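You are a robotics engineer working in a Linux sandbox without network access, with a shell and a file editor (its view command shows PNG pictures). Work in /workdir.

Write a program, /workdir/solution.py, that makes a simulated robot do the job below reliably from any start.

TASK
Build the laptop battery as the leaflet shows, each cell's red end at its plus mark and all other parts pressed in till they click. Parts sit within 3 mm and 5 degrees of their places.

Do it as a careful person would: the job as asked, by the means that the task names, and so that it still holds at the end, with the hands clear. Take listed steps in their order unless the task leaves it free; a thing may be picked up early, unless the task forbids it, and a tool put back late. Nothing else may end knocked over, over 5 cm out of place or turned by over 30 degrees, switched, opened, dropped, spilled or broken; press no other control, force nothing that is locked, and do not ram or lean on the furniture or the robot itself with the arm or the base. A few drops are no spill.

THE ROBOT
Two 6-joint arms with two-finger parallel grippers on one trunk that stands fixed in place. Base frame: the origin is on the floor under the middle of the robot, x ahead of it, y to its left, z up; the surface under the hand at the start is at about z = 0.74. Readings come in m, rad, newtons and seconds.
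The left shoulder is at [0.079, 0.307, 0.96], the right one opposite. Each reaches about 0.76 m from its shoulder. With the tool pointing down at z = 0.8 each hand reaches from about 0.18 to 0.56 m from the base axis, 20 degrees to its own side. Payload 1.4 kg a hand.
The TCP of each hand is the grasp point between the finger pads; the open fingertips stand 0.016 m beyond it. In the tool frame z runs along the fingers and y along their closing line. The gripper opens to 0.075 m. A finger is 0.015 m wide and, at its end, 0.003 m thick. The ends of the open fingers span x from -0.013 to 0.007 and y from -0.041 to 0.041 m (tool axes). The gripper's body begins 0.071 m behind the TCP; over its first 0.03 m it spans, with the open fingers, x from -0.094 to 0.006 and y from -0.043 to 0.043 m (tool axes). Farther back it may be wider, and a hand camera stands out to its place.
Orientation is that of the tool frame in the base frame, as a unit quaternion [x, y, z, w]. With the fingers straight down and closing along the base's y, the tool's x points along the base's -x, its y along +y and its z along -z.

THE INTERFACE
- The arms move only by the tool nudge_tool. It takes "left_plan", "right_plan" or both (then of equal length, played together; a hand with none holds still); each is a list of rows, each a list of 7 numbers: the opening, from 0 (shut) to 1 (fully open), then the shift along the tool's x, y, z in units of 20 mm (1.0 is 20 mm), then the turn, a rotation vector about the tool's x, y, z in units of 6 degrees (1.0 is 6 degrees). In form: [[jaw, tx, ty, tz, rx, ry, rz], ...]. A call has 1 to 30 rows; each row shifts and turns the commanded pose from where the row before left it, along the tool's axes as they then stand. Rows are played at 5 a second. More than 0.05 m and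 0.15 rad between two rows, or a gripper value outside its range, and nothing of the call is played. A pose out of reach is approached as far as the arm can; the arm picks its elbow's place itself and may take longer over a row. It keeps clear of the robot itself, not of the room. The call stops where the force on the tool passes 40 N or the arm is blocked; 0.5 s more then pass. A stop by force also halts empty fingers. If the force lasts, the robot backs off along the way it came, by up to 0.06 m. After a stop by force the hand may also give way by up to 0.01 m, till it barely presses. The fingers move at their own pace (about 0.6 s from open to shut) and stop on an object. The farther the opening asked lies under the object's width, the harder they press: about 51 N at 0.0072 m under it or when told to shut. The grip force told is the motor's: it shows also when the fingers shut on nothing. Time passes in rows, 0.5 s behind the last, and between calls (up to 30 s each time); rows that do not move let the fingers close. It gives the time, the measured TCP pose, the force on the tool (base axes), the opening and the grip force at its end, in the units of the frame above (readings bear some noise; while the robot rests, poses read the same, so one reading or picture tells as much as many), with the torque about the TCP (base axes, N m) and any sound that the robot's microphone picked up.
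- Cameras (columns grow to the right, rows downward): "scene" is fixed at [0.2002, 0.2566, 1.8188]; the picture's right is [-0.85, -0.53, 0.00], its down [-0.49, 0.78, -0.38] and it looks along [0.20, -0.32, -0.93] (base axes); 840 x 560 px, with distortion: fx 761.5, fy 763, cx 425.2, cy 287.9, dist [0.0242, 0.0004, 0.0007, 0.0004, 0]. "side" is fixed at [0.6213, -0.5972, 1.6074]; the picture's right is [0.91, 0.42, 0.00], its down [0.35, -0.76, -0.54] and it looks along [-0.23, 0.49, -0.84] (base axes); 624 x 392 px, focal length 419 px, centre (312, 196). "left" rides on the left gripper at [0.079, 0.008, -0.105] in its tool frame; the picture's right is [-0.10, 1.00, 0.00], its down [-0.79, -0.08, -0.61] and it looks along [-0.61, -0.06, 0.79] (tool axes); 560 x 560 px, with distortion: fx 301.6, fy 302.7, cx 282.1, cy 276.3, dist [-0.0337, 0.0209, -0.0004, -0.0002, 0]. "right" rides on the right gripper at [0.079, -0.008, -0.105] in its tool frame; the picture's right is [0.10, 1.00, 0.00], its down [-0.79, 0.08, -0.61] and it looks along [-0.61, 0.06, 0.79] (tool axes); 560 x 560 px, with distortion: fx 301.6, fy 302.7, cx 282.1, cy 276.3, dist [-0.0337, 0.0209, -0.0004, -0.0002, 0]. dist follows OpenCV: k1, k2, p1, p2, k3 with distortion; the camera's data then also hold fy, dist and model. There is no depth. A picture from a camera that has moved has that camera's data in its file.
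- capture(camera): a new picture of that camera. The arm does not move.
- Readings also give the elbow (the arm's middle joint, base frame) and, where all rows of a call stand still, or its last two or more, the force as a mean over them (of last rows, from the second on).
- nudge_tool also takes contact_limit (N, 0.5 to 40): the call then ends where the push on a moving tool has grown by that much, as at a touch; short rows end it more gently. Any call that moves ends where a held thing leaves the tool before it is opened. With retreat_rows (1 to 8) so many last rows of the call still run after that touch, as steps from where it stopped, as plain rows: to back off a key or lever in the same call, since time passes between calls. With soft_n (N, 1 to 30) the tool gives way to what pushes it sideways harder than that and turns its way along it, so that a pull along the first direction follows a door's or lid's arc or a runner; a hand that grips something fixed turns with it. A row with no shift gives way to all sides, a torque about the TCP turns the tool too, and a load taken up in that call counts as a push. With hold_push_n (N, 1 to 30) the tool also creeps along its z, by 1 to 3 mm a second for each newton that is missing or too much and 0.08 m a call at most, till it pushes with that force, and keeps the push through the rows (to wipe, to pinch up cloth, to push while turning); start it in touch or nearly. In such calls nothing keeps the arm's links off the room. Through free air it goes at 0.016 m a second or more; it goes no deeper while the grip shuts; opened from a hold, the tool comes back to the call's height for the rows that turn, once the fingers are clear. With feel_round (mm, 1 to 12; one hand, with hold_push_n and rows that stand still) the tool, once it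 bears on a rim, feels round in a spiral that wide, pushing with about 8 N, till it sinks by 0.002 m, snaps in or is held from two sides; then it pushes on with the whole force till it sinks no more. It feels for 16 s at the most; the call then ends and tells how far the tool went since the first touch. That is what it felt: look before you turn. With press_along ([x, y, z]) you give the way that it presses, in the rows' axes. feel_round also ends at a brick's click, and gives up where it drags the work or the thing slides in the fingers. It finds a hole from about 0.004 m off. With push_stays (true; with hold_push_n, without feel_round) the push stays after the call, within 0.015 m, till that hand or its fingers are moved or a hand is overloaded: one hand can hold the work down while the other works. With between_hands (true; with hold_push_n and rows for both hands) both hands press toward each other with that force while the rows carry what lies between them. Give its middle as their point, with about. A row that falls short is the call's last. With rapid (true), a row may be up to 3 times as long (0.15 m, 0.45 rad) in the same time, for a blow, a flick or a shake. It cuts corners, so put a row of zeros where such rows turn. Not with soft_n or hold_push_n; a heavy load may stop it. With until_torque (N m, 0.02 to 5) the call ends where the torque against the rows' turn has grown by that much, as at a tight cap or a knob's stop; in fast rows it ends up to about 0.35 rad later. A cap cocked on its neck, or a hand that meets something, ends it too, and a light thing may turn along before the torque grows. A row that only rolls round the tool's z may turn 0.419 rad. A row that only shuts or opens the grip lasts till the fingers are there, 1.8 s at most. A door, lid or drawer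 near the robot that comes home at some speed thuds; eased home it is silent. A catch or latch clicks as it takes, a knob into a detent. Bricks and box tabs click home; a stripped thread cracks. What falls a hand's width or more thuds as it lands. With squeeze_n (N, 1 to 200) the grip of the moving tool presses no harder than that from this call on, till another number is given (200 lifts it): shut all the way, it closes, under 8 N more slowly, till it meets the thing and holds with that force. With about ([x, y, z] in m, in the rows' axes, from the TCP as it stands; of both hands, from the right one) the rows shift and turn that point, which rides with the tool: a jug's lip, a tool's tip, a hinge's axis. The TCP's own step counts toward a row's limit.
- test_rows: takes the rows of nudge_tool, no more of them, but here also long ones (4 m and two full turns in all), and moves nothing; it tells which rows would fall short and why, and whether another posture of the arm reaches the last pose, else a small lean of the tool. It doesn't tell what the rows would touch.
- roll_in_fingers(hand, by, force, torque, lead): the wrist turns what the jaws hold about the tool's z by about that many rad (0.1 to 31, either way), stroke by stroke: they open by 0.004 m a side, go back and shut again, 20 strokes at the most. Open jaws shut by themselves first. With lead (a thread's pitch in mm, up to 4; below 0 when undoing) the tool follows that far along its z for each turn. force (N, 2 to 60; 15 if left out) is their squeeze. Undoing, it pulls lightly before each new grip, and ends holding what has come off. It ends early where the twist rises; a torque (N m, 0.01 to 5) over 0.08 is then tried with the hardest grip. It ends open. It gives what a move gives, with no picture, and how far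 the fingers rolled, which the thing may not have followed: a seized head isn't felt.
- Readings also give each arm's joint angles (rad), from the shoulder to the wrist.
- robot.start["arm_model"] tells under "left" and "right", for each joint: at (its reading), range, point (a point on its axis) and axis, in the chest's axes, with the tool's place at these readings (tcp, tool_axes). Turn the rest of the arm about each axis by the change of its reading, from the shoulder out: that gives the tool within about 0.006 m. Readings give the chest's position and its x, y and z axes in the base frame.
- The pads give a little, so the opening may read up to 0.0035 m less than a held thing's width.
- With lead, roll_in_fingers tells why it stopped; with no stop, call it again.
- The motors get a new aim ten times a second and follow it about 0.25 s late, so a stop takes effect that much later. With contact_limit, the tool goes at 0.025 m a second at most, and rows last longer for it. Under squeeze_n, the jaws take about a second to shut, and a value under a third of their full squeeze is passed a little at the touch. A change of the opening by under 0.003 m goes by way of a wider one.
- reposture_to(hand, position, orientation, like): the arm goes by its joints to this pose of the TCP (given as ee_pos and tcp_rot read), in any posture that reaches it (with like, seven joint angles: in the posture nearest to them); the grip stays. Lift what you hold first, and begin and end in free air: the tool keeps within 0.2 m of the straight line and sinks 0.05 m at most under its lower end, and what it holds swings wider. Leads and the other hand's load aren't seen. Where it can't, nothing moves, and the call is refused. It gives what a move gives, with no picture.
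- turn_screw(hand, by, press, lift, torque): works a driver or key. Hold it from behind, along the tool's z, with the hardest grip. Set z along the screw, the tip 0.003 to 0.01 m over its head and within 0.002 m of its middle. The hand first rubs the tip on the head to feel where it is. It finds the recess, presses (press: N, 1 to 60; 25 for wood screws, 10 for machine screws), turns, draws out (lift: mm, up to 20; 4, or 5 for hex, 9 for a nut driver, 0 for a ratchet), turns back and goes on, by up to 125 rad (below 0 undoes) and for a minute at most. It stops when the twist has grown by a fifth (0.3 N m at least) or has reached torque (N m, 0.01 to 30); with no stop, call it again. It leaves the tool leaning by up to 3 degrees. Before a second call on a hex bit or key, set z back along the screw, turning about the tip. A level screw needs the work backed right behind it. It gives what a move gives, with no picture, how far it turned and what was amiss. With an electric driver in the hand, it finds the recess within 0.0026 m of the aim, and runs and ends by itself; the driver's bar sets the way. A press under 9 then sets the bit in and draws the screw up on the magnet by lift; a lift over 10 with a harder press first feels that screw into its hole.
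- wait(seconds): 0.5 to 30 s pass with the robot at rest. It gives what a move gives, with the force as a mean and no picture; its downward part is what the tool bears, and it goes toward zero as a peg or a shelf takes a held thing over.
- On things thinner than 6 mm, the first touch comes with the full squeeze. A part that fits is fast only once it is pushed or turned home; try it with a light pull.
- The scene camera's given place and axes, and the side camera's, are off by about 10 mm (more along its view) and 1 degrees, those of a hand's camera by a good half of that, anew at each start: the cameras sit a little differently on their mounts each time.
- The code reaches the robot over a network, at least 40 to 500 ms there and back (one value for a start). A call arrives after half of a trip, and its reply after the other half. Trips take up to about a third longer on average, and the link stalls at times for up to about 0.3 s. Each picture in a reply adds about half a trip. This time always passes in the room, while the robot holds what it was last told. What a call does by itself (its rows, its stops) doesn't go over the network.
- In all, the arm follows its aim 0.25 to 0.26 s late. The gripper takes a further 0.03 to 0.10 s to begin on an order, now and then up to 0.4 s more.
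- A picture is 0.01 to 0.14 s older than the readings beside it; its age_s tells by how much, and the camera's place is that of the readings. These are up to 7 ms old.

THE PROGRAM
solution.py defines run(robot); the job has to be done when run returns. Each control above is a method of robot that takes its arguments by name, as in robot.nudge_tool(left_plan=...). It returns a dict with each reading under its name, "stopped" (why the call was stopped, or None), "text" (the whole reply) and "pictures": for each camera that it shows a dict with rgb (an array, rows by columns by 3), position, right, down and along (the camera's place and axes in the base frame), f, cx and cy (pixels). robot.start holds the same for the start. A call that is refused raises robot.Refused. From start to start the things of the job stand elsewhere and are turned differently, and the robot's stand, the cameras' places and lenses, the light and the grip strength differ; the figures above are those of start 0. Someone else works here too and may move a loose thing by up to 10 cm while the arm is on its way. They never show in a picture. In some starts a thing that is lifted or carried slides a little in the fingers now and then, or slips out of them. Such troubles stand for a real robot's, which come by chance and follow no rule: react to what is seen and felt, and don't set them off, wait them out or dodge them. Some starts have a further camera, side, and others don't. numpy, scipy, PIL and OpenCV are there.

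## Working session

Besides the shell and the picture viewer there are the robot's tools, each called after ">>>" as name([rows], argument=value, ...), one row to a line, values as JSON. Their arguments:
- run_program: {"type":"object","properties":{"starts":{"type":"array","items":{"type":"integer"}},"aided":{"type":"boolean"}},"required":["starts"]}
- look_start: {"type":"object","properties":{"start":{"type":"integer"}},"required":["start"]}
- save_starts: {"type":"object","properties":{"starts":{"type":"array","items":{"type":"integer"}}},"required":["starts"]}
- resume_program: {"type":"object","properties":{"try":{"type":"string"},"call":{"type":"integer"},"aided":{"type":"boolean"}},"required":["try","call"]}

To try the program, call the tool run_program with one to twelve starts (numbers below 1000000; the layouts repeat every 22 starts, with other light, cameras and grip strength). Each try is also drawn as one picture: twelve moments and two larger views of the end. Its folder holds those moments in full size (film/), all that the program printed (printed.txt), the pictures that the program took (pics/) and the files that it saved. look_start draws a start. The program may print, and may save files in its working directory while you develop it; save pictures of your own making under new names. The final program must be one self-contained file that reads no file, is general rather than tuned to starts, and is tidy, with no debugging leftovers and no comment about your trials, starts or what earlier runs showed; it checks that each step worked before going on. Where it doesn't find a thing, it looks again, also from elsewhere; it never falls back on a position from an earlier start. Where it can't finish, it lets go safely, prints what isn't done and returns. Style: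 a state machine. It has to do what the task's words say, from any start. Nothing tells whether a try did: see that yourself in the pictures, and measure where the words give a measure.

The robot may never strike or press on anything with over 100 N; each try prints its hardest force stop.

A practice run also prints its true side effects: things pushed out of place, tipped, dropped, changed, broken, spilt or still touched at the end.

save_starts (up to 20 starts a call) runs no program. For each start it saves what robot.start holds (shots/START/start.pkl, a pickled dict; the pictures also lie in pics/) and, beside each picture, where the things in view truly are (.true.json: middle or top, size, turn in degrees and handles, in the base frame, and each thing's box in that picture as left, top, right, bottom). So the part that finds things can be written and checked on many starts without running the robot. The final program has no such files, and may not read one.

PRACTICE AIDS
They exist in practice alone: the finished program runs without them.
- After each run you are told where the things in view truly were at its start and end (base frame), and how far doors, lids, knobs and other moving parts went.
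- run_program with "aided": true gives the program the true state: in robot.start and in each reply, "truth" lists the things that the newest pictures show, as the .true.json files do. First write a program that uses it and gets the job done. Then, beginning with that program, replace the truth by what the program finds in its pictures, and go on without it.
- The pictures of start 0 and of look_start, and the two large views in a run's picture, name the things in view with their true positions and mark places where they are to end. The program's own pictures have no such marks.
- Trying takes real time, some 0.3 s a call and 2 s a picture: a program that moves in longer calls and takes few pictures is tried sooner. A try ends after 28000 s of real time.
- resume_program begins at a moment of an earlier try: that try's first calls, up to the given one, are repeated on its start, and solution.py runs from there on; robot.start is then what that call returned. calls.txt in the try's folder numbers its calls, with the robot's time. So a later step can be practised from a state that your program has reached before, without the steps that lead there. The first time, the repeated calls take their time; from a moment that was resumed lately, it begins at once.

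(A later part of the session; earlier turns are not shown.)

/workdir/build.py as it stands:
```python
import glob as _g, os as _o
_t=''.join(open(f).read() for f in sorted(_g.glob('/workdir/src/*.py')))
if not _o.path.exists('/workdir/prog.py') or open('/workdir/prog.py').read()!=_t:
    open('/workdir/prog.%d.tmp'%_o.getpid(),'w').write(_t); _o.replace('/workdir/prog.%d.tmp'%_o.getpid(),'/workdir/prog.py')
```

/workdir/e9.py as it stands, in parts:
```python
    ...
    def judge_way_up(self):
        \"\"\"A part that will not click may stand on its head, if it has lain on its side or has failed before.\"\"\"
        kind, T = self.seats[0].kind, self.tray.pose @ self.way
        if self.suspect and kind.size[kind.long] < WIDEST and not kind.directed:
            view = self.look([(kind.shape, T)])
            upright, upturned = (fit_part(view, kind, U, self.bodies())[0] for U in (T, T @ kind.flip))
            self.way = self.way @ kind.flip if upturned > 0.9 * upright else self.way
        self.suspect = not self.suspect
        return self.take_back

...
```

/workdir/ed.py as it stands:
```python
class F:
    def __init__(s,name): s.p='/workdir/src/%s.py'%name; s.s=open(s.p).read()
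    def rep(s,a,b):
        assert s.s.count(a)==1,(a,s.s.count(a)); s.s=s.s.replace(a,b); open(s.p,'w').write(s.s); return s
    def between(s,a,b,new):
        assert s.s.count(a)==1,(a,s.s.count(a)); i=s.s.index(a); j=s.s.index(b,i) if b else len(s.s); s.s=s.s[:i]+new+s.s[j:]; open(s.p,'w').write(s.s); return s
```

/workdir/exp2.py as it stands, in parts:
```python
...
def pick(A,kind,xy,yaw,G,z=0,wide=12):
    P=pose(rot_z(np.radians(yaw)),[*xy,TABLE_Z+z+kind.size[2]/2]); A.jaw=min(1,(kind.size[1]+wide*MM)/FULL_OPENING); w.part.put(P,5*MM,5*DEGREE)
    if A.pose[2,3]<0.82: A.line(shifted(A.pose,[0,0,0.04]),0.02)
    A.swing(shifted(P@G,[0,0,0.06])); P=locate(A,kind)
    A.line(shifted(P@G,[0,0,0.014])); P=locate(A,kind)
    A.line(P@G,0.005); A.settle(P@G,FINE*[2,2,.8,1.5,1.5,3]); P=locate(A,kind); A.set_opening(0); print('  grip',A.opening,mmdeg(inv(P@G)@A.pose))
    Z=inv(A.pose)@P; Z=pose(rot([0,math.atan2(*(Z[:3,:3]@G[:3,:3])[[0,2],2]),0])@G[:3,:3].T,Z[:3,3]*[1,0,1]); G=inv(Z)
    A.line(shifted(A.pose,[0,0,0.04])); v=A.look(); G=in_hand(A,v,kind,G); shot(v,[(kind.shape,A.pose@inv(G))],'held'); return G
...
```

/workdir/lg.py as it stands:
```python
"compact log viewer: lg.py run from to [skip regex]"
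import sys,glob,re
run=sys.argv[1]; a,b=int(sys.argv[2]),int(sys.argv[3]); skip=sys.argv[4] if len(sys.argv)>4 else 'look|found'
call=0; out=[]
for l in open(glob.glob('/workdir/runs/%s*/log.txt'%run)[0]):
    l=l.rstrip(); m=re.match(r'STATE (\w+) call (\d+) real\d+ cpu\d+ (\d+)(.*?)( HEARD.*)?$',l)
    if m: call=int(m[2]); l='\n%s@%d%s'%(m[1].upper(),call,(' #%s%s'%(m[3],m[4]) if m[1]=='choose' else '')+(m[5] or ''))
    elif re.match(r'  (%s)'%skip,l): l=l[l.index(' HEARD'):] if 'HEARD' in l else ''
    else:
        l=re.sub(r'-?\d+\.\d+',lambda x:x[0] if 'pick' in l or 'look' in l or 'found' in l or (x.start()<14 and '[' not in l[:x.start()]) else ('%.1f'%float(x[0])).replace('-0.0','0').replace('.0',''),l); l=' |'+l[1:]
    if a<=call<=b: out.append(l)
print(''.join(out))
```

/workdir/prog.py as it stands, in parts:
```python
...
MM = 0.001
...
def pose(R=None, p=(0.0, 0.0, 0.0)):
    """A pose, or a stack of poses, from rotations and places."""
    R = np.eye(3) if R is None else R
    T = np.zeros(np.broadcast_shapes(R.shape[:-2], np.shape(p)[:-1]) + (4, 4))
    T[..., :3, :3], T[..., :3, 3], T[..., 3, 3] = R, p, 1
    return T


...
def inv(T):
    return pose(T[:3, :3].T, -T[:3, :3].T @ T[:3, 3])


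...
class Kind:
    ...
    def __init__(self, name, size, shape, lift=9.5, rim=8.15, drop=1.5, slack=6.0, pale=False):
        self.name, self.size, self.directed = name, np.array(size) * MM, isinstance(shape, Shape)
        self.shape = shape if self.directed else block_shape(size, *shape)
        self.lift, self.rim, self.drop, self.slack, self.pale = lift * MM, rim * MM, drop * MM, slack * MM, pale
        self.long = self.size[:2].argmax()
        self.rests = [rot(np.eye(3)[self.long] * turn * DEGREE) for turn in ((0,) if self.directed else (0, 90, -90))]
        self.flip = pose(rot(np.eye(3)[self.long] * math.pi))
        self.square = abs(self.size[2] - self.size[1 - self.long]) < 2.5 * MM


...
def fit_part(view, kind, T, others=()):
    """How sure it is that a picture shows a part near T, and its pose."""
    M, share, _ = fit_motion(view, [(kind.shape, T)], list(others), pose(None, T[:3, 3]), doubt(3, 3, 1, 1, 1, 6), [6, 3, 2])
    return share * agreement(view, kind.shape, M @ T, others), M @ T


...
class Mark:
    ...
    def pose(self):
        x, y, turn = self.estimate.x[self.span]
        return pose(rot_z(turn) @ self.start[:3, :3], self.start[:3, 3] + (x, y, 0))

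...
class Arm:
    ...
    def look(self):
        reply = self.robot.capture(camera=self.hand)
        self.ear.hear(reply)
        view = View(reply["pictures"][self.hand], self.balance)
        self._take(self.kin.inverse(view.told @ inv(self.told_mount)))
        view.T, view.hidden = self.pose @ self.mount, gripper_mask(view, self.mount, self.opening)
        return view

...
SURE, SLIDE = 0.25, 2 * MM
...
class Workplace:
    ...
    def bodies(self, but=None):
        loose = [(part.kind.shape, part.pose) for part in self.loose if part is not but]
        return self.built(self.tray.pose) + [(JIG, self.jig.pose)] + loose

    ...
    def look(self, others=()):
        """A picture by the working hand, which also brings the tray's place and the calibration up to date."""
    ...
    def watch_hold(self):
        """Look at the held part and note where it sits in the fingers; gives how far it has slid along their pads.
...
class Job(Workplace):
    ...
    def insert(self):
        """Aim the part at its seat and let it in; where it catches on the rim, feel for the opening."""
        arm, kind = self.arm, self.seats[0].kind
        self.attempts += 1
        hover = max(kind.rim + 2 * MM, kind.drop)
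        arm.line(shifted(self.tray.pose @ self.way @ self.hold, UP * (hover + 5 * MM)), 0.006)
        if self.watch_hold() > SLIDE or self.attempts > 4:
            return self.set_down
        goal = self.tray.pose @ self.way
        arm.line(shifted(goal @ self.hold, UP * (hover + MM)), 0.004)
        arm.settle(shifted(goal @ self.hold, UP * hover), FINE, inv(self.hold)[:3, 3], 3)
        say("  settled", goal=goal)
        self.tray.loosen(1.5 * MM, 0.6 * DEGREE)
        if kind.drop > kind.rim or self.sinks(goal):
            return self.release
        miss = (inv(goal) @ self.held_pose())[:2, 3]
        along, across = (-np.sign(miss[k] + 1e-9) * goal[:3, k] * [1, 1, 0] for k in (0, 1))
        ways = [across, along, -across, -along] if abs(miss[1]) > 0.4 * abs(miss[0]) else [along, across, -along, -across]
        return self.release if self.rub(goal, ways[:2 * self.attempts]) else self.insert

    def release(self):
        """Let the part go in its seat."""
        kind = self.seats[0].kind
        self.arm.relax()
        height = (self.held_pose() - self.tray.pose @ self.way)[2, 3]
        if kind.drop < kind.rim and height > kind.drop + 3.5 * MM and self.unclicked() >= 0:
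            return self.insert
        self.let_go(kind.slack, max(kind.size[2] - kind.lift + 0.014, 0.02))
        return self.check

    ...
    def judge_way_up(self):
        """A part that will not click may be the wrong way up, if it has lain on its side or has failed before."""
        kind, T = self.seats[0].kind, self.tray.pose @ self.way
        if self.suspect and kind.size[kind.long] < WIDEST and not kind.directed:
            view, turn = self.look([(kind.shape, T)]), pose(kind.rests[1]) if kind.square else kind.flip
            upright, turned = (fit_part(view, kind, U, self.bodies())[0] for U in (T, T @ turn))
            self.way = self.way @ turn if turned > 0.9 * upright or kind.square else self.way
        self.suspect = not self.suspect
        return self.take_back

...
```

```bash
cd /workdir; python lg.py 050 0 9999 | cut -c1-330 | head -70
```

```text
CHOOSE@745 #15 locking tab | pick right 0.8 direct [0.361 -0.129 0.748] yaw 62 tilt 0 toolyaw 62 open 42.0 w 30.0 along -0
APPROACH@745 | locate 0.752 [1.1 -2.6 -0.7 0.2 -2.8 10.4] | share 0.797
GRIP@747 | locate 0.6 [0.6 0 -1.1 0.5 -3.9 0.5] | share 0.776 | gripped 0.0288 [-1.6 -0.6 -0.1 0.2 -0.2 0.2]
LIFT@755 | lifted [0.6 0.1 14.8] [-0.4 -0.2 -1.2] | hold 0.853 [1.7 0 0 0 0 -0.1] [267, 269]
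CARRY@758 | hold 0.9 [0 0.1 0 0 0 -0.1] [196, 142]
INSERT@762 | hold 0.7 [-1.8 0.1 0 0 0 0] [151, 252] | settled [0.1 0.2 5.9 0 0 -0.1] F [-1.7 -0.1 0.9] | lowered [-0.2 1.4 2.8 0.3 0.1 -0.1] F [-2.1 -1.1 3.8] | rub [-0.7 0 0] [0.4 1 2.7 0.2 0 0] F [0.4 1 2.9] | rub [-1.1 0 0] [0.1 -0.1 2.1 -0.1 0.1 -0.2] F [-0.5 -1.3 5.1] | rub [-1.5 -0.1 0] [0.5 -2.7 2.4 -0.2 0 0] F [4.4 0.6 1
INSERT@772 | hold 0.364 [0.1 -0.3 0 0 0 0] [132, 132] | settled [-0.1 0.1 7.1 -0.1 0 -0.1] F [0.7 -0.2 0.8] | lowered [-0.2 -0.6 3.1 0.1 0.1 0.1] F [0.5 0.6 2.8] | rub [0.7 0 0] [0 -0.1 2.5 0 -0.1 0.1] F [-1.9 0.3 2.6] | rub [1.1 0 0] [0.1 1 2.6 -0.1 0 0] F [-1.8 -0.3 1.9] | rub [1.5 0.1 0] [0.1 3 2.6 0.1 0 -0.1] F [-2.4 -1 2.4]
INSERT@786 | hold 0.683 [-0.1 0.6 0 0 0 0] [263, 265] | settled [-0.1 0.3 6.2 -0.1 0.1 -0.1] F [0.4 0.3 0.1] | lowered [0.8 0.8 3.2 0.2 -0.1 -0.1] F [0 0.8 2.5] | rub [-0.7 0 0] [0.6 0.1 2.7 0 -0.1 -0.1] F [1.6 -0.5 5.6] | rub [-1.1 0 0] [0.3 -2.1 2.3 -0.1 -0.1 0] F [2.5 0.3 2.3] | rub [0 0.7 0] [-1.8 -0.7 2.7 -0.1 -0.1 0.2] F [
INSERT@799 | hold 0.364 [0.1 -0.5 0 0 0 0] [131, 129] | settled [-0.7 -0.4 7.4 0 -0.1 0] F [-0.4 0.5 0.5] | lowered [-0.5 0.2 3.4 0.1 -0.1 0] F [1.4 0.8 2.9] | rub [0 -0.7 0] [0 -0.3 2.5 0 -0.1 0] F [-4.4 0.2 3.5] | rub [0 -1.1 0] [1.4 0.4 2.9 0.1 -0.1 -0.1] F [0.3 0.5 1.9] | rub [0.1 -1.5 0] [2.6 0.4 2.7 0 0 -0.2] F [1.7 1.6 3.
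INSERT@813 | hold 0.703 [0.1 0.4 0 0 0 0.1] [255, 255]
SET_DOWN@815 | hold 0.883 [1.6 -0.3 0 0 0 0.2] [6, 272] | lowered [0.8 0.8 -0.8 0.2 0 0] F [-0.8 0 4.4] | opened
CHOOSE@825 #15 locking tab | pick right 0.8 direct [0.424 -0.039 0.748] yaw 92 tilt 0 toolyaw -268 open 42.0 w 30.0 along 0
APPROACH@825 | locate 0.751 [-0.9 0.5 -1.3 0 -2.9 0] | share 0.797
GRIP@828 | locate 0.732 [1.1 0.1 -1.6 0.2 -3.8 0.1] | share 0.797 | gripped 0.0288 [-0.3 0.5 -0.5 0 0.1 0.2]
LIFT@835 | lifted [-0.6 -0.1 14.1] [0.8 0 -0.3] | hold 0.892 [1.4 -0.1 0 0 0 0.2] [286, 286]
CARRY@838 | hold 0.912 [-0.1 0 0 0 0 0] [209, 4]
INSERT@843 | hold 0.663 [0 0.2 0 0 0 0] [209, 122] | settled [0.2 0.1 6.7 0 0 -0.1] F [-1.7 -0.5 0] | lowered [0 -0.1 4 -0.1 0 0.1] F [0.5 -0.3 3.4] | rub [0.7 0 0] [0.3 0.9 3.3 -0.1 -0.1 -0.1] F [-2.9 -1.2 3.2] | rub [1.1 0 0] [-0.7 4.9 4 0.6 0 0] F [-1.6 -0.2 3.2] | rub [0 0.7 0] [-1.4 3.7 3.9 0.4 0.1 -0.2] F [2.1 0.5 1.5] | r
INSERT@852 | hold 0.699 [0 -0.2 0 0 0 0] [202, 117] | settled [0.5 0.2 7.2 0.1 -0.1 0.1] F [-0.6 1.4 0] | lowered [0 1.1 4.2 0.2 0 0.1] F [-0.6 -0.6 3.2] | rub [-0.7 0 0] [0.3 0.3 3.8 0 -0.1 0] F [-1.2 -0.8 4.4] | rub [-1.1 0 0] [0.2 -0.7 4 -0.1 -0.1 0] F [3 0.8 2] | rub [-1.5 -0.1 0] [0.6 -2.6 3.4 -0.2 -0.1 0] F [2.1 0.4 2.5] |
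INSERT@869 | hold 0.656 [0.1 0.1 0 0 0 0] [211, 126] | settled [-0.3 -0.1 5.3 -0.1 -0.1 0.1] F [0 -1.2 0.3] | lowered [-1 1.1 3.9 0.1 0.1 0.1] F [-0.4 -0.4 3.3] | rub [-0.7 0 0] [-0.6 0.1 3.5 0.1 -0.1 0.1] F [2.3 1.6 1.5] | rub [-1.1 0 0] [-0.1 -2.2 3.1 -0.3 0 0] F [-0.2 0.4 2.6] | rub [0 -0.7 0] [0.7 -0.3 3.4 -0.1 -0.1 0.3] F [
INSERT@883 | hold 0.674 [0 -0.1 0 0 0 0] [217, 123] | settled [0.1 0.2 7.8 0.1 0 0.1] F [-0.8 -0.7 0.2] | lowered [0 1 4 0.2 0 -0.1] F [0.7 -0.2 3.8] | rub [-0.7 0 0] [-0.5 -0.1 3.5 0 -0.1 0.1] F [-0.9 -0.2 4.1] | rub [-1.1 0 0] [-0.8 -1.1 3.8 -0.1 0 0.2] F [2.8 0.1 1.7] | rub [-1.5 -0.1 0] [-0.3 -3.8 3.4 -0.4 -0.1 0.2] F [2.3 0
INSERT@901 | hold 0.625 [0.3 0 0 0 0 0] [94, 122]
SET_DOWN@903 | hold 0.903 [-0.2 0 0 0 0 0] [287, 287] | lowered [0.5 -0.8 0.4 0 0 0] F [-0.7 -0.7 4] | lowered [1.5 -1.7 0.5 -0.2 -0.2 0] F [1.4 1.3 1.5] | opened
CHOOSE@914 #15 locking tab | pick right 0.8 direct [0.428 -0.039 0.748] yaw 92 tilt 0 toolyaw -268 open 42.0 w 30.0 along 0
APPROACH@914 | locate 0.752 [-0.8 0.3 -0.9 0.1 -2.9 -0.1] | share 0.79
GRIP@917 | locate 0.719 [0.9 0 -1.8 0 -4 -0.1] | share 0.797 | gripped 0.0288 [-0.5 0.5 -1 -0.2 0.1 0]
LIFT@923 | lifted [0 -0.4 14.1] [1.1 -0.4 -1.2] | hold 0.895 [1.3 -0.1 0 0 0 0.1] [284, 283]
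CARRY@926 | hold 0.814 [0 0 0 0 0 0] [260, 102]
INSERT@931 | hold 0.711 [-0.3 -0.5 0 0 0 0.1] [197, 125] | settled [-0.1 -1 5.5 -0.1 0 0.1] F [-0.8 -1.5 0.1] | lowered [-0.6 2.3 3.8 0.5 0 -0.1] F [1 0 1.8] | rub [-0.7 0 0] [-0.3 0.6 3.4 0.2 0 0.1] F [-1.8 -0.3 2.9] | rub [-1.1 0 0] [-0.1 -0.2 2.9 0.1 0 -0.1] F [0.6 0.1 4.1] | rub [-1.5 -0.1 0] [0.1 -2.2 3.1 -0.2 0 0.1] F [2.1
INSERT@943 | hold 0.674 [0.7 0.4 0 0 0 0] [218, 123] | settled [0 0 7.1 0.1 -0.2 0.1] F [-0.4 -0.1 -1.3] | lowered [-0.4 0.1 3.8 0 -0.2 0.1] F [-0.1 0.6 3.1] | rub [0 -0.7 0] [0.9 0.2 3.5 0 -0.1 0.1] F [-0.4 0.8 2.6] | rub [0 -1.1 0] [3.1 0.8 3.8 0 -0.1 -0.1] F [1.3 -0.2 1] | rub [-0.7 0 0] [2.1 -0.6 2.6 -0.1 0 -0.3] F [-1.2 -1 
INSERT@958 | hold 0.67 [0.3 0.2 0 0 0 0.1] [196, 120] | settled [0.3 0.2 6.9 0 0 -0.2] F [-1 -0.1 0.5] | lowered [-0.7 1.3 3.1 0.3 0.1 -0.1] F [0.5 -0.2 0.7] | rub [-0.7 0 0] [-0.3 -0.4 1.6 -0.4 -0.1 0.1] F [-1.9 0.5 2.2] | rub [-1.1 -0.1 0] [0 -1.2 1.5 -0.2 -0.1 0] F [2.7 0.4 1.4] | rub [-1.5 -0.1 0] [-0.1 -3.1 1.5 -0.3 0 -0.1]
INSERT@974 | hold 0.66 [-0.7 -0.1 0 0 0 -0.1] [218, 125] | settled [0.3 -0.5 7 -0.1 0 0] F [-0.5 -0.7 -0.1] | lowered [0 -0.1 3.2 0 0 0] F [-1.2 -0.8 3.6] | rub [0.7 0 0] [0.4 1.3 3.1 0 -0.2 0] F [-1.4 0 2.6] | rub [1.1 0.1 0] [0 2.2 3.2 -0.2 -0.2 0] F [-2.3 -0.1 2.6] | rub [0 0.7 0] [-0.5 1.5 3.2 0.2 0 -0.3] F [2.2 -0.1 2.6] | 
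INSERT@991 | hold 0.66 [0.1 -0.2 0 0 0 0] [221, 123]
SET_DOWN@993 | hold 0.874 [0 0.2 0 0 0 0] [284, 284] | lowered [0.3 1.8 -2.5 0.6 0.2 0.1] F [0.1 0.2 3.4] | opened
CHOOSE@1003 #15 locking tab | pick right 0.8 direct [0.425 -0.040 0.748] yaw 123 tilt 0 toolyaw -57 open 42.0 w 30.0 along 0
APPROACH@1003 | locate 0.756 [0.8 3.2 -0.7 0.1 2.9 -0.4] | share 0.797
GRIP@1008 | locate 0.701 [-0.7 -0.1 -1.3 -0.1 4.1 0] | share 0.797 | gripped 0.0288 [-0.1 1.5 0.1 -0.2 0 0]
LIFT@1017 | lifted [0.5 0.6 12.9] [0.1 0.1 -0.8] | hold 0.978 [1.2 -0.1 0 0 0 -0.1] [306, 305]
CARRY@1020 | hold 0.899 [0 0 0 0 0 0] [186, 88]
INSERT@1024 | hold 0.538 [-1.1 0.1 0 0 0 0] [185, 192] | settled [0.1 0.1 5.4 -0.2 0.2 0.1] F [-1.2 -0.5 0.2] | lowered [-0.5 -0.4 3.3 -0.1 -0.1 0] F [-2 0.1 2.1] | rub [-0.7 0 0] [-0.8 -0.1 3 0 0 -0.1] F [1.6 -0.9 4.1] | rub [-1.1 -0.1 0] [-0.7 0.2 3.3 0 0 -0.2] F [2.5 0.5 2.2] | rub [-1.5 -0.1 0] [-0.5 1.6 2.8 0.2 0 0] F [2.4 
INSERT@1034 | hold 0.485 [-0.5 -0.2 0 0 0 0] [121, 123] | settled [0.1 0.2 6.1 -0.1 0.2 -0.2] F [0.4 0.3 -1.1] | lowered [0.4 -0.5 3.4 -0.1 0.1 -0.2] F [-1.7 -0.9 3.1] | rub [-0.7 0 0] [0.1 0 3.3 0 0 -0.1] F [0.7 0.5 2.7] | rub [-1.1 -0.1 0] [-0.2 2.8 2.6 0.3 0 0] F [0.4 -0.1 1.7] | rub [0 -0.7 0] [-1.4 0.8 2.7 0.2 0.2 0] F [-3.
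INSERT@1048 | hold 0.619 [0.1 -0.1 0 0 0 0.1] [238, 232] | settled [-0.5 1.1 7.2 0.5 -0.1 0] F [-0.8 0.6 -0.6] | lowered [0.6 -1.2 3.6 -0.1 -0.1 0.1] F [-0.2 0.4 2.1] | rub [-0.7 0 0] [0.3 -0.5 3.9 0 -0.1 0.1] F [2.3 0.3 2.6] | rub [-1.1 -0.1 0] [0.2 0.5 3.6 0.1 0 0.1] F [2.2 0.1 1.3] | rub [-1.5 -0.1 0] [-0.1 2.2 2.8 0.3 0 0.1]
INSERT@1064 | hold 0.351 [-0.2 -0.3 0 0 0 0] [118, 118] | settled [-0.1 -1 7.2 -0.1 -0.1 0] F [0 -0.1 -0.5] | lowered [-0.1 -0.7 3 0 -0.1 -0.1] F [-2.1 -0.6 4.2] | rub [-0.7 0 0] [0.2 -0.6 3.1 0 0.1 0] F [3.1 -0.7 2.7] | rub [-1.1 -0.1 0] [0.2 2 2.7 0.2 0 0.1] F [-0.6 0 2.4] | rub [0 0.7 0] [0.6 0.1 3 0.1 0 -0.1] F [-2.5 -0.6 2.
INSERT@1083 | hold 0.452 [0 0.1 0 0 0 0] [123, 123]
SET_DOWN@1085 | hold 0.956 [1.7 0.3 0 0 0 0] [4, 300] | lowered [-0.5 -1.3 -0.3 -0.3 -0.1 0] F [0.1 -0.6 3.2] | opened
```

```bash
cd /workdir && python - <<'EOF'
from ed import F
f=F('m_job')
f.rep("""        if self.watch_hold() > SLIDE or self.attempts > 4:
            return self.set_down
""","""        if self.watch_hold() > SLIDE:
            return self.set_down
        if self.attempts > 4:
            return self.judge_side
""")
f.rep('''    def release(self):''','''    def judge_side(self):
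        """A part of nearly square section that keeps catching on the rim may be lying on its side."""
        kind = self.seats[0].kind
        if self.suspect and kind.square:
            self.hold, self.pick.rest = inv(pose(kind.rests[1])) @ self.hold, kind.rests[1]
        self.suspect = not self.suspect
        return self.set_down

    def release(self):''')
f.rep("""            view, turn = self.look([(kind.shape, T)]), pose(kind.rests[1]) if kind.square else kind.flip
            upright, turned = (fit_part(view, kind, U, self.bodies())[0] for U in (T, T @ turn))
            self.way = self.way @ turn if turned > 0.9 * upright or kind.square else self.way
""","""            view = self.look([(kind.shape, T)])
            upright, turned = (fit_part(view, kind, U, self.bodies())[0] for U in (T, T @ kind.flip))
            self.way = self.way @ kind.flip if turned > 0.9 * upright or kind.square else self.way
""")
F('e_parts').rep("self.square = abs(self.size[2] - self.size[1 - self.long]) < 2.5 * MM","self.square = not self.directed and abs(self.size[2] - self.size[1 - self.long]) < 2.5 * MM")
EOF
python build.py; python -c "import prog"; echo "dict(truth=1,views=1,time=4200)" > opts.txt; df -h /workdir | tail -1; du -sh runs
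```

```text
/dev/vda        252G   21G   61G  26% /
19G	runs
```

>>> run_program(starts=[91,94,96,97,100,104,105,106,107,108,109], aided=true)

```text
start 91: the program ran to its end; ended at 1315 s after 845 calls; force stops 0; side effects: none; picture: runs/051_start91/film.png
truly, at the start (base frame, m): green cell middle [0.245, 0.287, 0.749], turned 41.0 degrees; green cell middle [0.32, 0.327, 0.751], turned 88.0 degrees; green cell middle [0.384, 0.275, 0.753], turned -90.0 degrees; green cell middle [0.426, 0.275, 0.753], turned -90.0 degrees; green cell middle [0.468, 0.275, 0.753], turned -90.0 degrees; green cell middle [0.579, 0.242, 0.749], turned 26.0 degrees; orange contact plate middle [0.461, 0.011, 0.749], turned 159.0 degrees; orange contact plate middle [0.345, 0.029, 0.749], turned 161.0 degrees; orange contact plate middle [0.614, 0.145, 0.749], turned 138.0 degrees; orange contact plate middle [0.426, -0.139, 0.749], turned -21.0 degrees; green protection board middle [0.367, -0.209, 0.748], turned 10.0 degrees; white connector block middle [0.31, -0.016, 0.749], turned 101.0 degrees; blue charge gauge middle [0.257, -0.23, 0.748], turned 24.0 degrees; yellow heat sensor middle [0.325, 0.168, 0.748], turned 85.0 degrees; black battery lid middle [0.53, 0.071, 0.749], turned -86.0 degrees; red locking tab middle [0.25, -0.05, 0.748], turned -7.0 degrees
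truly, at the end (base frame, m): green cell middle [0.415, 0.122, 0.758], turned -90.0 degrees; green cell middle [0.415, -0.021, 0.758], turned -90.0 degrees; green cell middle [0.415, 0.051, 0.758], turned -90.0 degrees; green cell middle [0.394, 0.051, 0.758], turned -90.0 degrees; green cell middle [0.394, -0.021, 0.758], turned -90.0 degrees; green cell middle [0.394, 0.122, 0.758], turned -90.0 degrees; orange contact plate middle [0.404, 0.086, 0.758], turned 91.0 degrees; orange contact plate middle [0.404, 0.014, 0.758], turned -90.0 degrees; orange contact plate middle [0.404, 0.157, 0.758], turned -90.0 degrees; orange contact plate middle [0.404, -0.057, 0.758], turned -90.0 degrees; white connector block middle [0.431, 0.044, 0.758], turned 90.0 degrees; blue charge gauge middle [0.431, -0.002, 0.758], turned 90.0 degrees; yellow heat sensor middle [0.431, -0.04, 0.758], turned 90.0 degrees; black battery lid middle [0.409, 0.05, 0.765], turned -90.0 degrees; red locking tab middle [0.409, -0.075, 0.757], turned -90.0 degrees; grey rubber foot middle [0.403, 0.142, 0.776], turned 90.0 degrees
The battery is built.
fitted 19 calls 845 real 1400

start 94: the program ran to its end; ended at 1332 s after 750 calls; force stops 0; side effects: none; picture: runs/051_start94/film.png
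truly, at the start (base frame, m): green cell middle [0.241, 0.244, 0.749], turned -143.0 degrees; green cell middle [0.289, 0.158, 0.749], turned -112.0 degrees; green cell middle [0.384, 0.275, 0.753], turned -90.0 degrees; green cell middle [0.426, 0.275, 0.753], turned -90.0 degrees; green cell middle [0.468, 0.275, 0.753], turned -90.0 degrees; green cell middle [0.51, 0.275, 0.753], turned -90.0 degrees; orange contact plate middle [0.287, -0.212, 0.749], turned 173.0 degrees; orange contact plate middle [0.335, -0.179, 0.749], turned -73.0 degrees; orange contact plate middle [0.624, -0.155, 0.749], turned 152.0 degrees; orange contact plate middle [0.464, -0.238, 0.749], turned -114.0 degrees; green protection board middle [0.313, -0.002, 0.748], turned -89.0 degrees; white connector block middle [0.492, -0.054, 0.749], turned -30.0 degrees; blue charge gauge middle [0.349, -0.124, 0.748], turned -35.0 degrees; yellow heat sensor middle [0.305, 0.062, 0.748], turned 23.0 degrees; black battery lid middle [0.568, 0.107, 0.749], turned -71.0 degrees; red locking tab middle [0.394, -0.158, 0.748], turned 75.0 degrees
truly, at the end (base frame, m): green cell middle [0.394, 0.122, 0.758], turned -90.0 degrees; green cell middle [0.416, -0.021, 0.758], turned -90.0 degrees; green cell middle [0.415, 0.122, 0.758], turned -90.0 degrees; green cell middle [0.394, -0.022, 0.758], turned -90.0 degrees; green cell middle [0.415, 0.051, 0.758], turned -90.0 degrees; green cell middle [0.394, 0.049, 0.758], turned -90.0 degrees; orange contact plate middle [0.405, 0.014, 0.758], turned 90.0 degrees; orange contact plate middle [0.404, -0.057, 0.758], turned -90.0 degrees; orange contact plate middle [0.405, 0.157, 0.758], turned 90.0 degrees; green protection board middle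 [0.432, 0.114, 0.757], turned -90.0 degrees; white connector block middle [0.431, 0.044, 0.758], turned -91.0 degrees; blue charge gauge middle [0.431, -0.002, 0.758], turned -91.0 degrees; yellow heat sensor middle [0.431, -0.04, 0.758], turned 89.0 degrees; black battery lid middle [0.41, 0.05, 0.765], turned -90.0 degrees; red locking tab middle [0.409, -0.076, 0.757], turned 89.0 degrees; grey rubber foot middle [0.405, 0.142, 0.776], turned 87.0 degrees
The battery is built.
fitted 19 calls 750 real 1365

start 96: the program ran to its end; ended at 1565 s after 991 calls; force stops 0; side effects: none; picture: runs/051_start96/film.png
truly, at the start (base frame, m): green cell middle [0.267, 0.207, 0.752], turned -6.0 degrees; green cell middle [0.342, 0.225, 0.753], turned -90.0 degrees; green cell middle [0.384, 0.225, 0.753], turned -90.0 degrees; green cell middle [0.426, 0.225, 0.753], turned -90.0 degrees; green cell middle [0.468, 0.225, 0.753], turned -90.0 degrees; green cell middle [0.633, 0.284, 0.749], turned -11.0 degrees; orange contact plate middle [0.561, 0.201, 0.749], turned 42.0 degrees; orange contact plate middle [0.423, -0.216, 0.749], turned -160.0 degrees; orange contact plate middle [0.59, -0.071, 0.749], turned 15.0 degrees; orange contact plate middle [0.341, -0.058, 0.749], turned 11.0 degrees; green protection board middle [0.279, -0.12, 0.748], turned 22.0 degrees; white connector block middle [0.338, -0.257, 0.749], turned 120.0 degrees; blue charge gauge middle [0.603, -0.308, 0.748], turned -2.0 degrees; yellow heat sensor middle [0.595, 0.131, 0.748], turned 116.0 degrees; black battery lid middle [0.53, 0.035, 0.749], turned -90.0 degrees; red locking tab middle [0.466, 0.022, 0.748], turned -160.0 degrees
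truly, at the end (base frame, m): green cell middle [0.394, 0.001, 0.758], turned -90.0 degrees; green cell middle [0.415, -0.001, 0.758], turned -90.0 degrees; green cell middle [0.393, -0.072, 0.758], turned -90.0 degrees; green cell middle [0.416, -0.072, 0.758], turned -90.0 degrees; green cell middle [0.416, 0.071, 0.758], turned -90.0 degrees; green cell middle [0.394, 0.071, 0.758], turned -90.0 degrees; white connector block middle [0.431, -0.006, 0.758], turned 90.0 degrees; blue charge gauge middle [0.431, -0.052, 0.758], turned 89.0 degrees; black battery lid middle [0.41, 0.001, 0.765], turned -90.0 degrees; red locking tab middle [0.41, 0.126, 0.757], turned 89.0 degrees; grey rubber foot middle [0.404, 0.093, 0.776], turned 89.0 degrees; red locking tab middle [0.409, -0.125, 0.757], turned 90.0 degrees; grey rubber foot middle [0.403, -0.091, 0.776], turned 90.0 degrees; blue bottle cap middle [0.262, -0.405, 0.754], turned 180.0 degrees; green tube cap middle [0.262, -0.465, 0.748], turned 180.0 degrees; red puffer middle [0.335, -0.412, 0.785], turned -90.0 degrees
The battery is built.
fitted 19 calls 991 real 1587

start 97: the program ran to its end; ended at 1325 s after 853 calls; force stops 0; side effects: none; picture: runs/051_start97/film.png
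truly, at the start (base frame, m): green cell middle [0.322, 0.25, 0.749], turned -31.0 degrees; green cell middle [0.257, 0.08, 0.749], turned -79.0 degrees; green cell middle [0.363, 0.244, 0.749], turned 90.0 degrees; green cell middle [0.403, 0.185, 0.753], turned 102.0 degrees; green cell middle [0.468, 0.175, 0.753], turned -90.0 degrees; green cell middle [0.584, 0.21, 0.749], turned -30.0 degrees; orange contact plate middle [0.611, -0.21, 0.749], turned -156.0 degrees; orange contact plate middle [0.37, -0.314, 0.749], turned -16.0 degrees; orange contact plate middle [0.262, -0.243, 0.749], turned 138.0 degrees; orange contact plate middle [0.478, -0.011, 0.749], turned -20.0 degrees; green protection board middle [0.407, -0.283, 0.748], turned -97.0 degrees; white connector block middle [0.337, -0.017, 0.749], turned -167.0 degrees; blue charge gauge middle [0.302, -0.126, 0.748], turned 5.0 degrees; yellow heat sensor middle [0.326, -0.065, 0.748], turned 37.0 degrees; black battery lid middle [0.537, -0.006, 0.749], turned -91.0 degrees; red locking tab middle [0.648, -0.337, 0.748], turned 18.0 degrees
truly, at the end (base frame, m): green cell middle [0.416, 0.02, 0.758], turned -90.0 degrees; green cell middle [0.394, 0.021, 0.758], turned -90.0 degrees; green cell middle [0.416, -0.051, 0.758], turned -90.0 degrees; green cell middle [0.394, -0.122, 0.758], turned -90.0 degrees; green cell middle [0.395, -0.05, 0.758], turned -90.0 degrees; orange contact plate middle [0.405, -0.157, 0.758], turned -90.0 degrees; orange contact plate middle [0.405, -0.086, 0.758], turned 90.0 degrees; green protection board middle [0.432, 0.014, 0.757], turned 90.0 degrees; white connector block middle [0.432, -0.056, 0.758], turned -90.0 degrees; blue charge gauge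 middle [0.432, -0.102, 0.758], turned 90.0 degrees; black battery lid middle [0.41, -0.05, 0.765], turned -90.0 degrees; red locking tab middle [0.411, 0.075, 0.757], turned 90.0 degrees; grey rubber foot middle [0.405, 0.042, 0.776], turned 91.0 degrees; red locking tab middle [0.41, -0.176, 0.757], turned -89.0 degrees; grey rubber foot middle [0.403, -0.142, 0.776], turned -91.0 degrees; blue bottle cap middle [0.262, -0.455, 0.754], turned 180.0 degrees
The battery is built.
fitted 19 calls 853 real 1466

start 100: the program ran to its end; ended at 4134 s after 1279 calls; force stops 0; side effects: none; picture: runs/051_start100/film.png
truly, at the start (base frame, m): green cell middle [0.262, 0.203, 0.749], turned 28.0 degrees; green cell middle [0.342, 0.275, 0.753], turned -90.0 degrees; green cell middle [0.384, 0.275, 0.753], turned -90.0 degrees; green cell middle [0.426, 0.275, 0.753], turned -90.0 degrees; green cell middle [0.468, 0.275, 0.753], turned -90.0 degrees; green cell middle [0.599, 0.339, 0.749], turned -36.0 degrees; orange contact plate middle [0.509, -0.23, 0.749], turned 31.0 degrees; orange contact plate middle [0.484, 0.187, 0.749], turned 163.0 degrees; orange contact plate middle [0.264, 0.061, 0.749], turned -25.0 degrees; orange contact plate middle [0.509, -0.131, 0.753], turned 98.0 degrees; green protection board middle [0.473, 0.013, 0.748], turned 96.0 degrees; white connector block middle [0.258, -0.025, 0.749], turned 75.0 degrees; blue charge gauge middle [0.342, -0.192, 0.748], turned -55.0 degrees; yellow heat sensor middle [0.324, 0.079, 0.748], turned 32.0 degrees; black battery lid middle [0.554, 0.094, 0.749], turned -81.0 degrees; red locking tab middle [0.412, -0.198, 0.748], turned 116.0 degrees
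truly, at the end (base frame, m): green cell middle [0.246, 0.203, 0.749], turned 29.0 degrees; green cell middle [0.342, 0.275, 0.753], turned -90.0 degrees; green cell middle [0.384, 0.275, 0.753], turned -90.0 degrees; green cell middle [0.426, 0.275, 0.753], turned -90.0 degrees; green cell middle [0.468, 0.275, 0.753], turned -90.0 degrees; green cell middle [0.599, 0.339, 0.749], turned -36.0 degrees; orange contact plate middle [0.281, 0.209, 0.77], turned 109.0 degrees; orange contact plate middle [0.305, 0.142, 0.768], turned -72.0 degrees; orange contact plate middle [0.257, 0.276, 0.771], turned 110.0 degrees; orange contact plate middle [0.329, 0.074, 0.767], turned 109.0 degrees; green protection board middle [0.293, 0.243, 0.757], turned 110.0 degrees; white connector block middle [0.317, 0.178, 0.756], turned 109.0 degrees; blue charge gauge middle [0.342, -0.192, 0.748], turned -55.0 degrees; yellow heat sensor middle [0.311, 0.076, 0.748], turned 32.0 degrees; black battery lid middle [0.554, 0.094, 0.749], turned -81.0 degrees; red locking tab middle [0.412, -0.198, 0.748], turned 116.0 degrees
dev stop
fitted 5 calls 1279 real 4313

start 104: the program ran to its end; ended at 2046 s after 1196 calls; force stops 0; side effects: none; picture: runs/051_start104/film.png
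truly, at the start (base frame, m): green cell middle [0.372, 0.023, 0.749], turned 163.0 degrees; green cell middle [0.442, 0.125, 0.753], turned -90.0 degrees; green cell middle [0.484, 0.125, 0.753], turned -90.0 degrees; green cell middle [0.551, 0.168, 0.752], turned -40.0 degrees; green cell middle [0.651, 0.164, 0.749], turned -79.0 degrees; green cell middle [0.677, 0.137, 0.749], turned -106.0 degrees; orange contact plate middle [0.68, 0.078, 0.749], turned 113.0 degrees; orange contact plate middle [0.416, -0.133, 0.749], turned 43.0 degrees; orange contact plate middle [0.569, -0.187, 0.749], turned 43.0 degrees; orange contact plate middle [0.367, -0.176, 0.749], turned 110.0 degrees; green protection board middle [0.344, 0.114, 0.748], turned -114.0 degrees; white connector block middle [0.561, -0.288, 0.749], turned 106.0 degrees; blue charge gauge middle [0.358, -0.102, 0.748], turned -146.0 degrees; yellow heat sensor middle [0.381, 0.181, 0.748], turned -158.0 degrees; black battery lid middle [0.63, -0.065, 0.749], turned -90.0 degrees; red locking tab middle [0.35, -0.26, 0.748], turned -21.0 degrees
truly, at the end (base frame, m): green cell middle [0.516, -0.171, 0.758], turned -90.0 degrees; green cell middle [0.493, -0.171, 0.758], turned -91.0 degrees; green cell middle [0.516, -0.101, 0.758], turned -91.0 degrees; green cell middle [0.494, -0.099, 0.758], turned -91.0 degrees; green cell middle [0.495, -0.028, 0.758], turned -91.0 degrees; green cell middle [0.517, -0.028, 0.758], turned -90.0 degrees; orange contact plate middle [0.506, 0.007, 0.758], turned 89.0 degrees; orange contact plate middle [0.505, -0.136, 0.758], turned 89.0 degrees; orange contact plate middle [0.505, -0.064, 0.758], turned 90.0 degrees; orange contact plate middle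 [0.504, -0.207, 0.758], turned 88.0 degrees; green protection board middle [0.532, -0.036, 0.757], turned -91.0 degrees; white connector block middle [0.532, -0.106, 0.758], turned -91.0 degrees; blue charge gauge middle [0.531, -0.152, 0.758], turned 89.0 degrees; yellow heat sensor middle [0.531, -0.19, 0.758], turned -89.0 degrees; black battery lid middle [0.51, -0.1, 0.765], turned -91.0 degrees; red locking tab middle [0.509, -0.225, 0.757], turned -91.0 degrees
The battery is built.
fitted 19 calls 1196 real 1949

start 105: the program ran to its end; ended at 1307 s after 845 calls; force stops 0; side effects: none; picture: runs/051_start105/film.png
truly, at the start (base frame, m): green cell middle [0.242, 0.227, 0.749], turned -80.0 degrees; green cell middle [0.322, 0.225, 0.753], turned -98.0 degrees; green cell middle [0.384, 0.225, 0.753], turned -90.0 degrees; green cell middle [0.426, 0.225, 0.753], turned -90.0 degrees; green cell middle [0.501, 0.276, 0.749], turned -10.0 degrees; green cell middle [0.549, 0.169, 0.749], turned 21.0 degrees; orange contact plate middle [0.469, -0.272, 0.749], turned 14.0 degrees; orange contact plate middle [0.304, -0.028, 0.749], turned 147.0 degrees; orange contact plate middle [0.325, -0.089, 0.749], turned -56.0 degrees; orange contact plate middle [0.25, -0.135, 0.749], turned -12.0 degrees; green protection board middle [0.277, 0.287, 0.748], turned -4.0 degrees; white connector block middle [0.422, -0.273, 0.749], turned -96.0 degrees; blue charge gauge middle [0.301, -0.26, 0.748], turned 80.0 degrees; yellow heat sensor middle [0.285, -0.145, 0.748], turned 39.0 degrees; black battery lid middle [0.53, 0.035, 0.749], turned -90.0 degrees; red locking tab middle [0.241, -0.081, 0.748], turned -49.0 degrees
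truly, at the end (base frame, m): green cell middle [0.415, 0.071, 0.758], turned -90.0 degrees; green cell middle [0.394, 0.0, 0.758], turned -90.0 degrees; green cell middle [0.393, -0.072, 0.758], turned -90.0 degrees; green cell middle [0.415, 0.0, 0.758], turned -90.0 degrees; green cell middle [0.415, -0.073, 0.758], turned -90.0 degrees; green cell middle [0.393, 0.072, 0.758], turned -90.0 degrees; orange contact plate middle [0.405, 0.035, 0.758], turned 90.0 degrees; orange contact plate middle [0.405, -0.037, 0.758], turned 90.0 degrees; orange contact plate middle [0.404, -0.108, 0.758], turned -90.0 degrees; orange contact plate middle [0.405, 0.106, 0.758], turned 90.0 degrees; green protection board middle [0.431, 0.063, 0.757], turned 90.0 degrees; white connector block middle [0.431, -0.007, 0.758], turned -90.0 degrees; blue charge gauge middle [0.431, -0.053, 0.758], turned -90.0 degrees; yellow heat sensor middle [0.431, -0.091, 0.758], turned 90.0 degrees; black battery lid middle [0.41, -0.001, 0.765], turned -90.0 degrees; red locking tab middle [0.41, 0.125, 0.757], turned 90.0 degrees
The battery is built.
fitted 19 calls 845 real 1436

start 106: the program ran to its end; ended at 1283 s after 834 calls; force stops 0; side effects: none; picture: runs/051_start106/film.png
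truly, at the start (base frame, m): green cell middle [0.297, 0.306, 0.749], turned 103.0 degrees; green cell middle [0.39, 0.347, 0.749], turned 10.0 degrees; green cell middle [0.434, 0.275, 0.753], turned -90.0 degrees; green cell middle [0.476, 0.275, 0.753], turned -90.0 degrees; green cell middle [0.518, 0.275, 0.753], turned -90.0 degrees; green cell middle [0.625, 0.303, 0.749], turned -60.0 degrees; orange contact plate middle [0.313, -0.022, 0.749], turned 132.0 degrees; orange contact plate middle [0.569, 0.202, 0.749], turned 41.0 degrees; orange contact plate middle [0.519, -0.195, 0.749], turned 26.0 degrees; orange contact plate middle [0.463, -0.143, 0.749], turned 112.0 degrees; green protection board middle [0.372, -0.085, 0.748], turned 57.0 degrees; white connector block middle [0.376, 0.142, 0.749], turned -123.0 degrees; blue charge gauge middle [0.362, 0.203, 0.748], turned -4.0 degrees; yellow heat sensor middle [0.524, -0.111, 0.748], turned 103.0 degrees; black battery lid middle [0.556, 0.051, 0.749], turned -77.0 degrees; red locking tab middle [0.471, -0.234, 0.748], turned 47.0 degrees
truly, at the end (base frame, m): green cell middle [0.466, -0.02, 0.758], turned -90.0 degrees; green cell middle [0.467, 0.123, 0.758], turned -90.0 degrees; green cell middle [0.444, 0.051, 0.758], turned -90.0 degrees; green cell middle [0.444, -0.021, 0.758], turned -90.0 degrees; green cell middle [0.466, 0.051, 0.758], turned -90.0 degrees; green cell middle [0.444, 0.123, 0.758], turned -90.0 degrees; orange contact plate middle [0.455, 0.086, 0.758], turned 90.0 degrees; orange contact plate middle [0.455, 0.015, 0.758], turned 91.0 degrees; green protection board middle [0.482, 0.114, 0.757], turned -90.0 degrees; white connector block middle [0.482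, 0.044, 0.758], turned 90.0 degrees; blue charge gauge middle [0.482, -0.002, 0.758], turned -90.0 degrees; black battery lid middle [0.461, 0.05, 0.765], turned -90.0 degrees; red locking tab middle [0.461, 0.176, 0.757], turned 90.0 degrees; grey rubber foot middle [0.454, -0.042, 0.776], turned 90.0 degrees; red locking tab middle [0.46, -0.075, 0.757], turned 90.0 degrees; grey rubber foot middle [0.455, 0.142, 0.776], turned 90.0 degrees
The battery is built.
fitted 19 calls 834 real 1339

start 107: the program ran to its end; ended at 1431 s after 900 calls; force stops 0; side effects: none; picture: runs/051_start107/film.png
truly, at the start (base frame, m): green cell middle [0.35, 0.345, 0.753], turned -89.0 degrees; green cell middle [0.392, 0.325, 0.753], turned -90.0 degrees; green cell middle [0.434, 0.325, 0.753], turned -90.0 degrees; green cell middle [0.476, 0.325, 0.753], turned -90.0 degrees; green cell middle [0.518, 0.325, 0.753], turned -90.0 degrees; green cell middle [0.501, 0.395, 0.749], turned -152.0 degrees; orange contact plate middle [0.36, 0.021, 0.749], turned -174.0 degrees; orange contact plate middle [0.486, 0.272, 0.749], turned 83.0 degrees; orange contact plate middle [0.389, -0.167, 0.749], turned -55.0 degrees; orange contact plate middle [0.477, -0.174, 0.749], turned 73.0 degrees; green protection board middle [0.352, -0.091, 0.748], turned -58.0 degrees; white connector block middle [0.329, -0.001, 0.749], turned -92.0 degrees; blue charge gauge middle [0.31, 0.214, 0.748], turned 155.0 degrees; yellow heat sensor middle [0.379, 0.135, 0.748], turned -40.0 degrees; black battery lid middle [0.58, 0.135, 0.749], turned -90.0 degrees; red locking tab middle [0.43, -0.098, 0.748], turned -116.0 degrees
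truly, at the end (base frame, m): green cell middle [0.444, 0.172, 0.758], turned -90.0 degrees; green cell middle [0.465, 0.099, 0.758], turned -90.0 degrees; green cell middle [0.465, 0.028, 0.758], turned -90.0 degrees; green cell middle [0.443, 0.1, 0.758], turned -90.0 degrees; green cell middle [0.443, 0.028, 0.758], turned -90.0 degrees; green cell middle [0.466, 0.171, 0.758], turned -90.0 degrees; orange contact plate middle [0.454, -0.008, 0.758], turned -90.0 degrees; orange contact plate middle [0.454, 0.064, 0.758], turned 90.0 degrees; orange contact plate middle [0.454, 0.135, 0.758], turned -90.0 degrees; green protection board middle [0.481, 0.164, 0.757], turned -90.0 degrees; white connector block middle [0.481, 0.094, 0.758], turned -90.0 degrees; blue charge gauge middle [0.481, 0.048, 0.758], turned 90.0 degrees; yellow heat sensor middle [0.481, 0.01, 0.758], turned -90.0 degrees; black battery lid middle [0.46, 0.1, 0.765], turned -90.0 degrees; red locking tab middle [0.46, 0.225, 0.757], turned -90.0 degrees; grey rubber foot middle [0.454, 0.008, 0.776], turned 90.0 degrees
The battery is built.
fitted 19 calls 900 real 1545

start 108: the program ran to its end; ended at 1495 s after 924 calls; force stops 0; side effects: none; picture: runs/051_start108/film.png
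truly, at the start (base frame, m): green cell middle [0.235, 0.293, 0.749], turned -15.0 degrees; green cell middle [0.342, 0.275, 0.753], turned -90.0 degrees; green cell middle [0.329, 0.332, 0.749], turned 179.0 degrees; green cell middle [0.426, 0.275, 0.753], turned -90.0 degrees; green cell middle [0.468, 0.275, 0.753], turned -90.0 degrees; green cell middle [0.51, 0.275, 0.753], turned -90.0 degrees; orange contact plate middle [0.422, -0.176, 0.749], turned 146.0 degrees; orange contact plate middle [0.599, -0.006, 0.749], turned 168.0 degrees; orange contact plate middle [0.293, -0.046, 0.749], turned -152.0 degrees; orange contact plate middle [0.593, -0.093, 0.749], turned -133.0 degrees; green protection board middle [0.326, 0.03, 0.748], turned 102.0 degrees; white connector block middle [0.475, -0.214, 0.749], turned -162.0 degrees; blue charge gauge middle [0.24, 0.141, 0.748], turned -161.0 degrees; yellow heat sensor middle [0.218, -0.021, 0.748], turned 87.0 degrees; black battery lid middle [0.531, 0.098, 0.749], turned -96.0 degrees; red locking tab middle [0.255, -0.185, 0.748], turned -171.0 degrees
truly, at the end (base frame, m): green cell middle [0.416, 0.121, 0.758], turned -90.0 degrees; green cell middle [0.394, -0.021, 0.758], turned -90.0 degrees; green cell middle [0.394, 0.121, 0.758], turned -90.0 degrees; green cell middle [0.394, 0.049, 0.758], turned -90.0 degrees; green cell middle [0.416, -0.022, 0.758], turned -90.0 degrees; green cell middle [0.416, 0.05, 0.758], turned -90.0 degrees; orange contact plate middle [0.405, -0.058, 0.758], turned 90.0 degrees; orange contact plate middle [0.405, 0.157, 0.758], turned -90.0 degrees; orange contact plate middle [0.405, 0.014, 0.758], turned -90.0 degrees; green protection board middle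 [0.431, 0.114, 0.757], turned 90.0 degrees; white connector block middle [0.431, 0.044, 0.758], turned -90.0 degrees; blue charge gauge middle [0.432, -0.002, 0.758], turned -89.0 degrees; yellow heat sensor middle [0.432, -0.04, 0.758], turned 91.0 degrees; black battery lid middle [0.41, 0.05, 0.765], turned -90.0 degrees; red locking tab middle [0.41, 0.175, 0.757], turned -89.0 degrees; grey rubber foot middle [0.403, 0.142, 0.776], turned 90.0 degrees
The battery is built.
fitted 19 calls 924 real 1551

start 109: the program ran to its end; ended at 1410 s after 855 calls; force stops 0; side effects: none; picture: runs/051_start109/film.png
truly, at the start (base frame, m): green cell middle [0.311, 0.165, 0.749], turned 84.0 degrees; green cell middle [0.276, 0.344, 0.749], turned -100.0 degrees; green cell middle [0.344, 0.263, 0.754], turned -107.0 degrees; green cell middle [0.426, 0.275, 0.753], turned -90.0 degrees; green cell middle [0.468, 0.275, 0.753], turned -90.0 degrees; green cell middle [0.602, 0.344, 0.749], turned -37.0 degrees; orange contact plate middle [0.58, 0.137, 0.749], turned 40.0 degrees; orange contact plate middle [0.603, 0.046, 0.749], turned 164.0 degrees; orange contact plate middle [0.468, -0.194, 0.749], turned -155.0 degrees; orange contact plate middle [0.478, -0.109, 0.749], turned 176.0 degrees; green protection board middle [0.327, 0.023, 0.748], turned -97.0 degrees; white connector block middle [0.271, -0.034, 0.749], turned -22.0 degrees; blue charge gauge middle [0.58, -0.217, 0.748], turned 137.0 degrees; yellow heat sensor middle [0.58, 0.243, 0.748], turned 82.0 degrees; black battery lid middle [0.513, 0.107, 0.749], turned -93.0 degrees; red locking tab middle [0.338, -0.138, 0.748], turned -36.0 degrees
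truly, at the end (base frame, m): green cell middle [0.394, -0.021, 0.758], turned -90.0 degrees; green cell middle [0.393, 0.122, 0.758], turned -90.0 degrees; green cell middle [0.416, 0.051, 0.758], turned -89.0 degrees; green cell middle [0.417, -0.021, 0.758], turned -90.0 degrees; green cell middle [0.395, 0.05, 0.758], turned -90.0 degrees; green cell middle [0.415, 0.122, 0.758], turned -90.0 degrees; orange contact plate middle [0.405, 0.086, 0.758], turned 90.0 degrees; orange contact plate middle [0.404, 0.158, 0.758], turned -89.0 degrees; orange contact plate middle [0.405, 0.015, 0.758], turned 90.0 degrees; orange contact plate middle [0.406, -0.057, 0.758], turned 91.0 degrees; green protection board middle [0.431, 0.114, 0.757], turned -89.0 degrees; white connector block middle [0.432, 0.044, 0.758], turned -90.0 degrees; blue charge gauge middle [0.432, -0.002, 0.758], turned -90.0 degrees; yellow heat sensor middle [0.432, -0.04, 0.758], turned -89.0 degrees; black battery lid middle [0.41, 0.05, 0.765], turned -90.0 degrees; red locking tab middle [0.409, 0.176, 0.757], turned -90.0 degrees
The battery is built.
fitted 19 calls 855 real 1477
```

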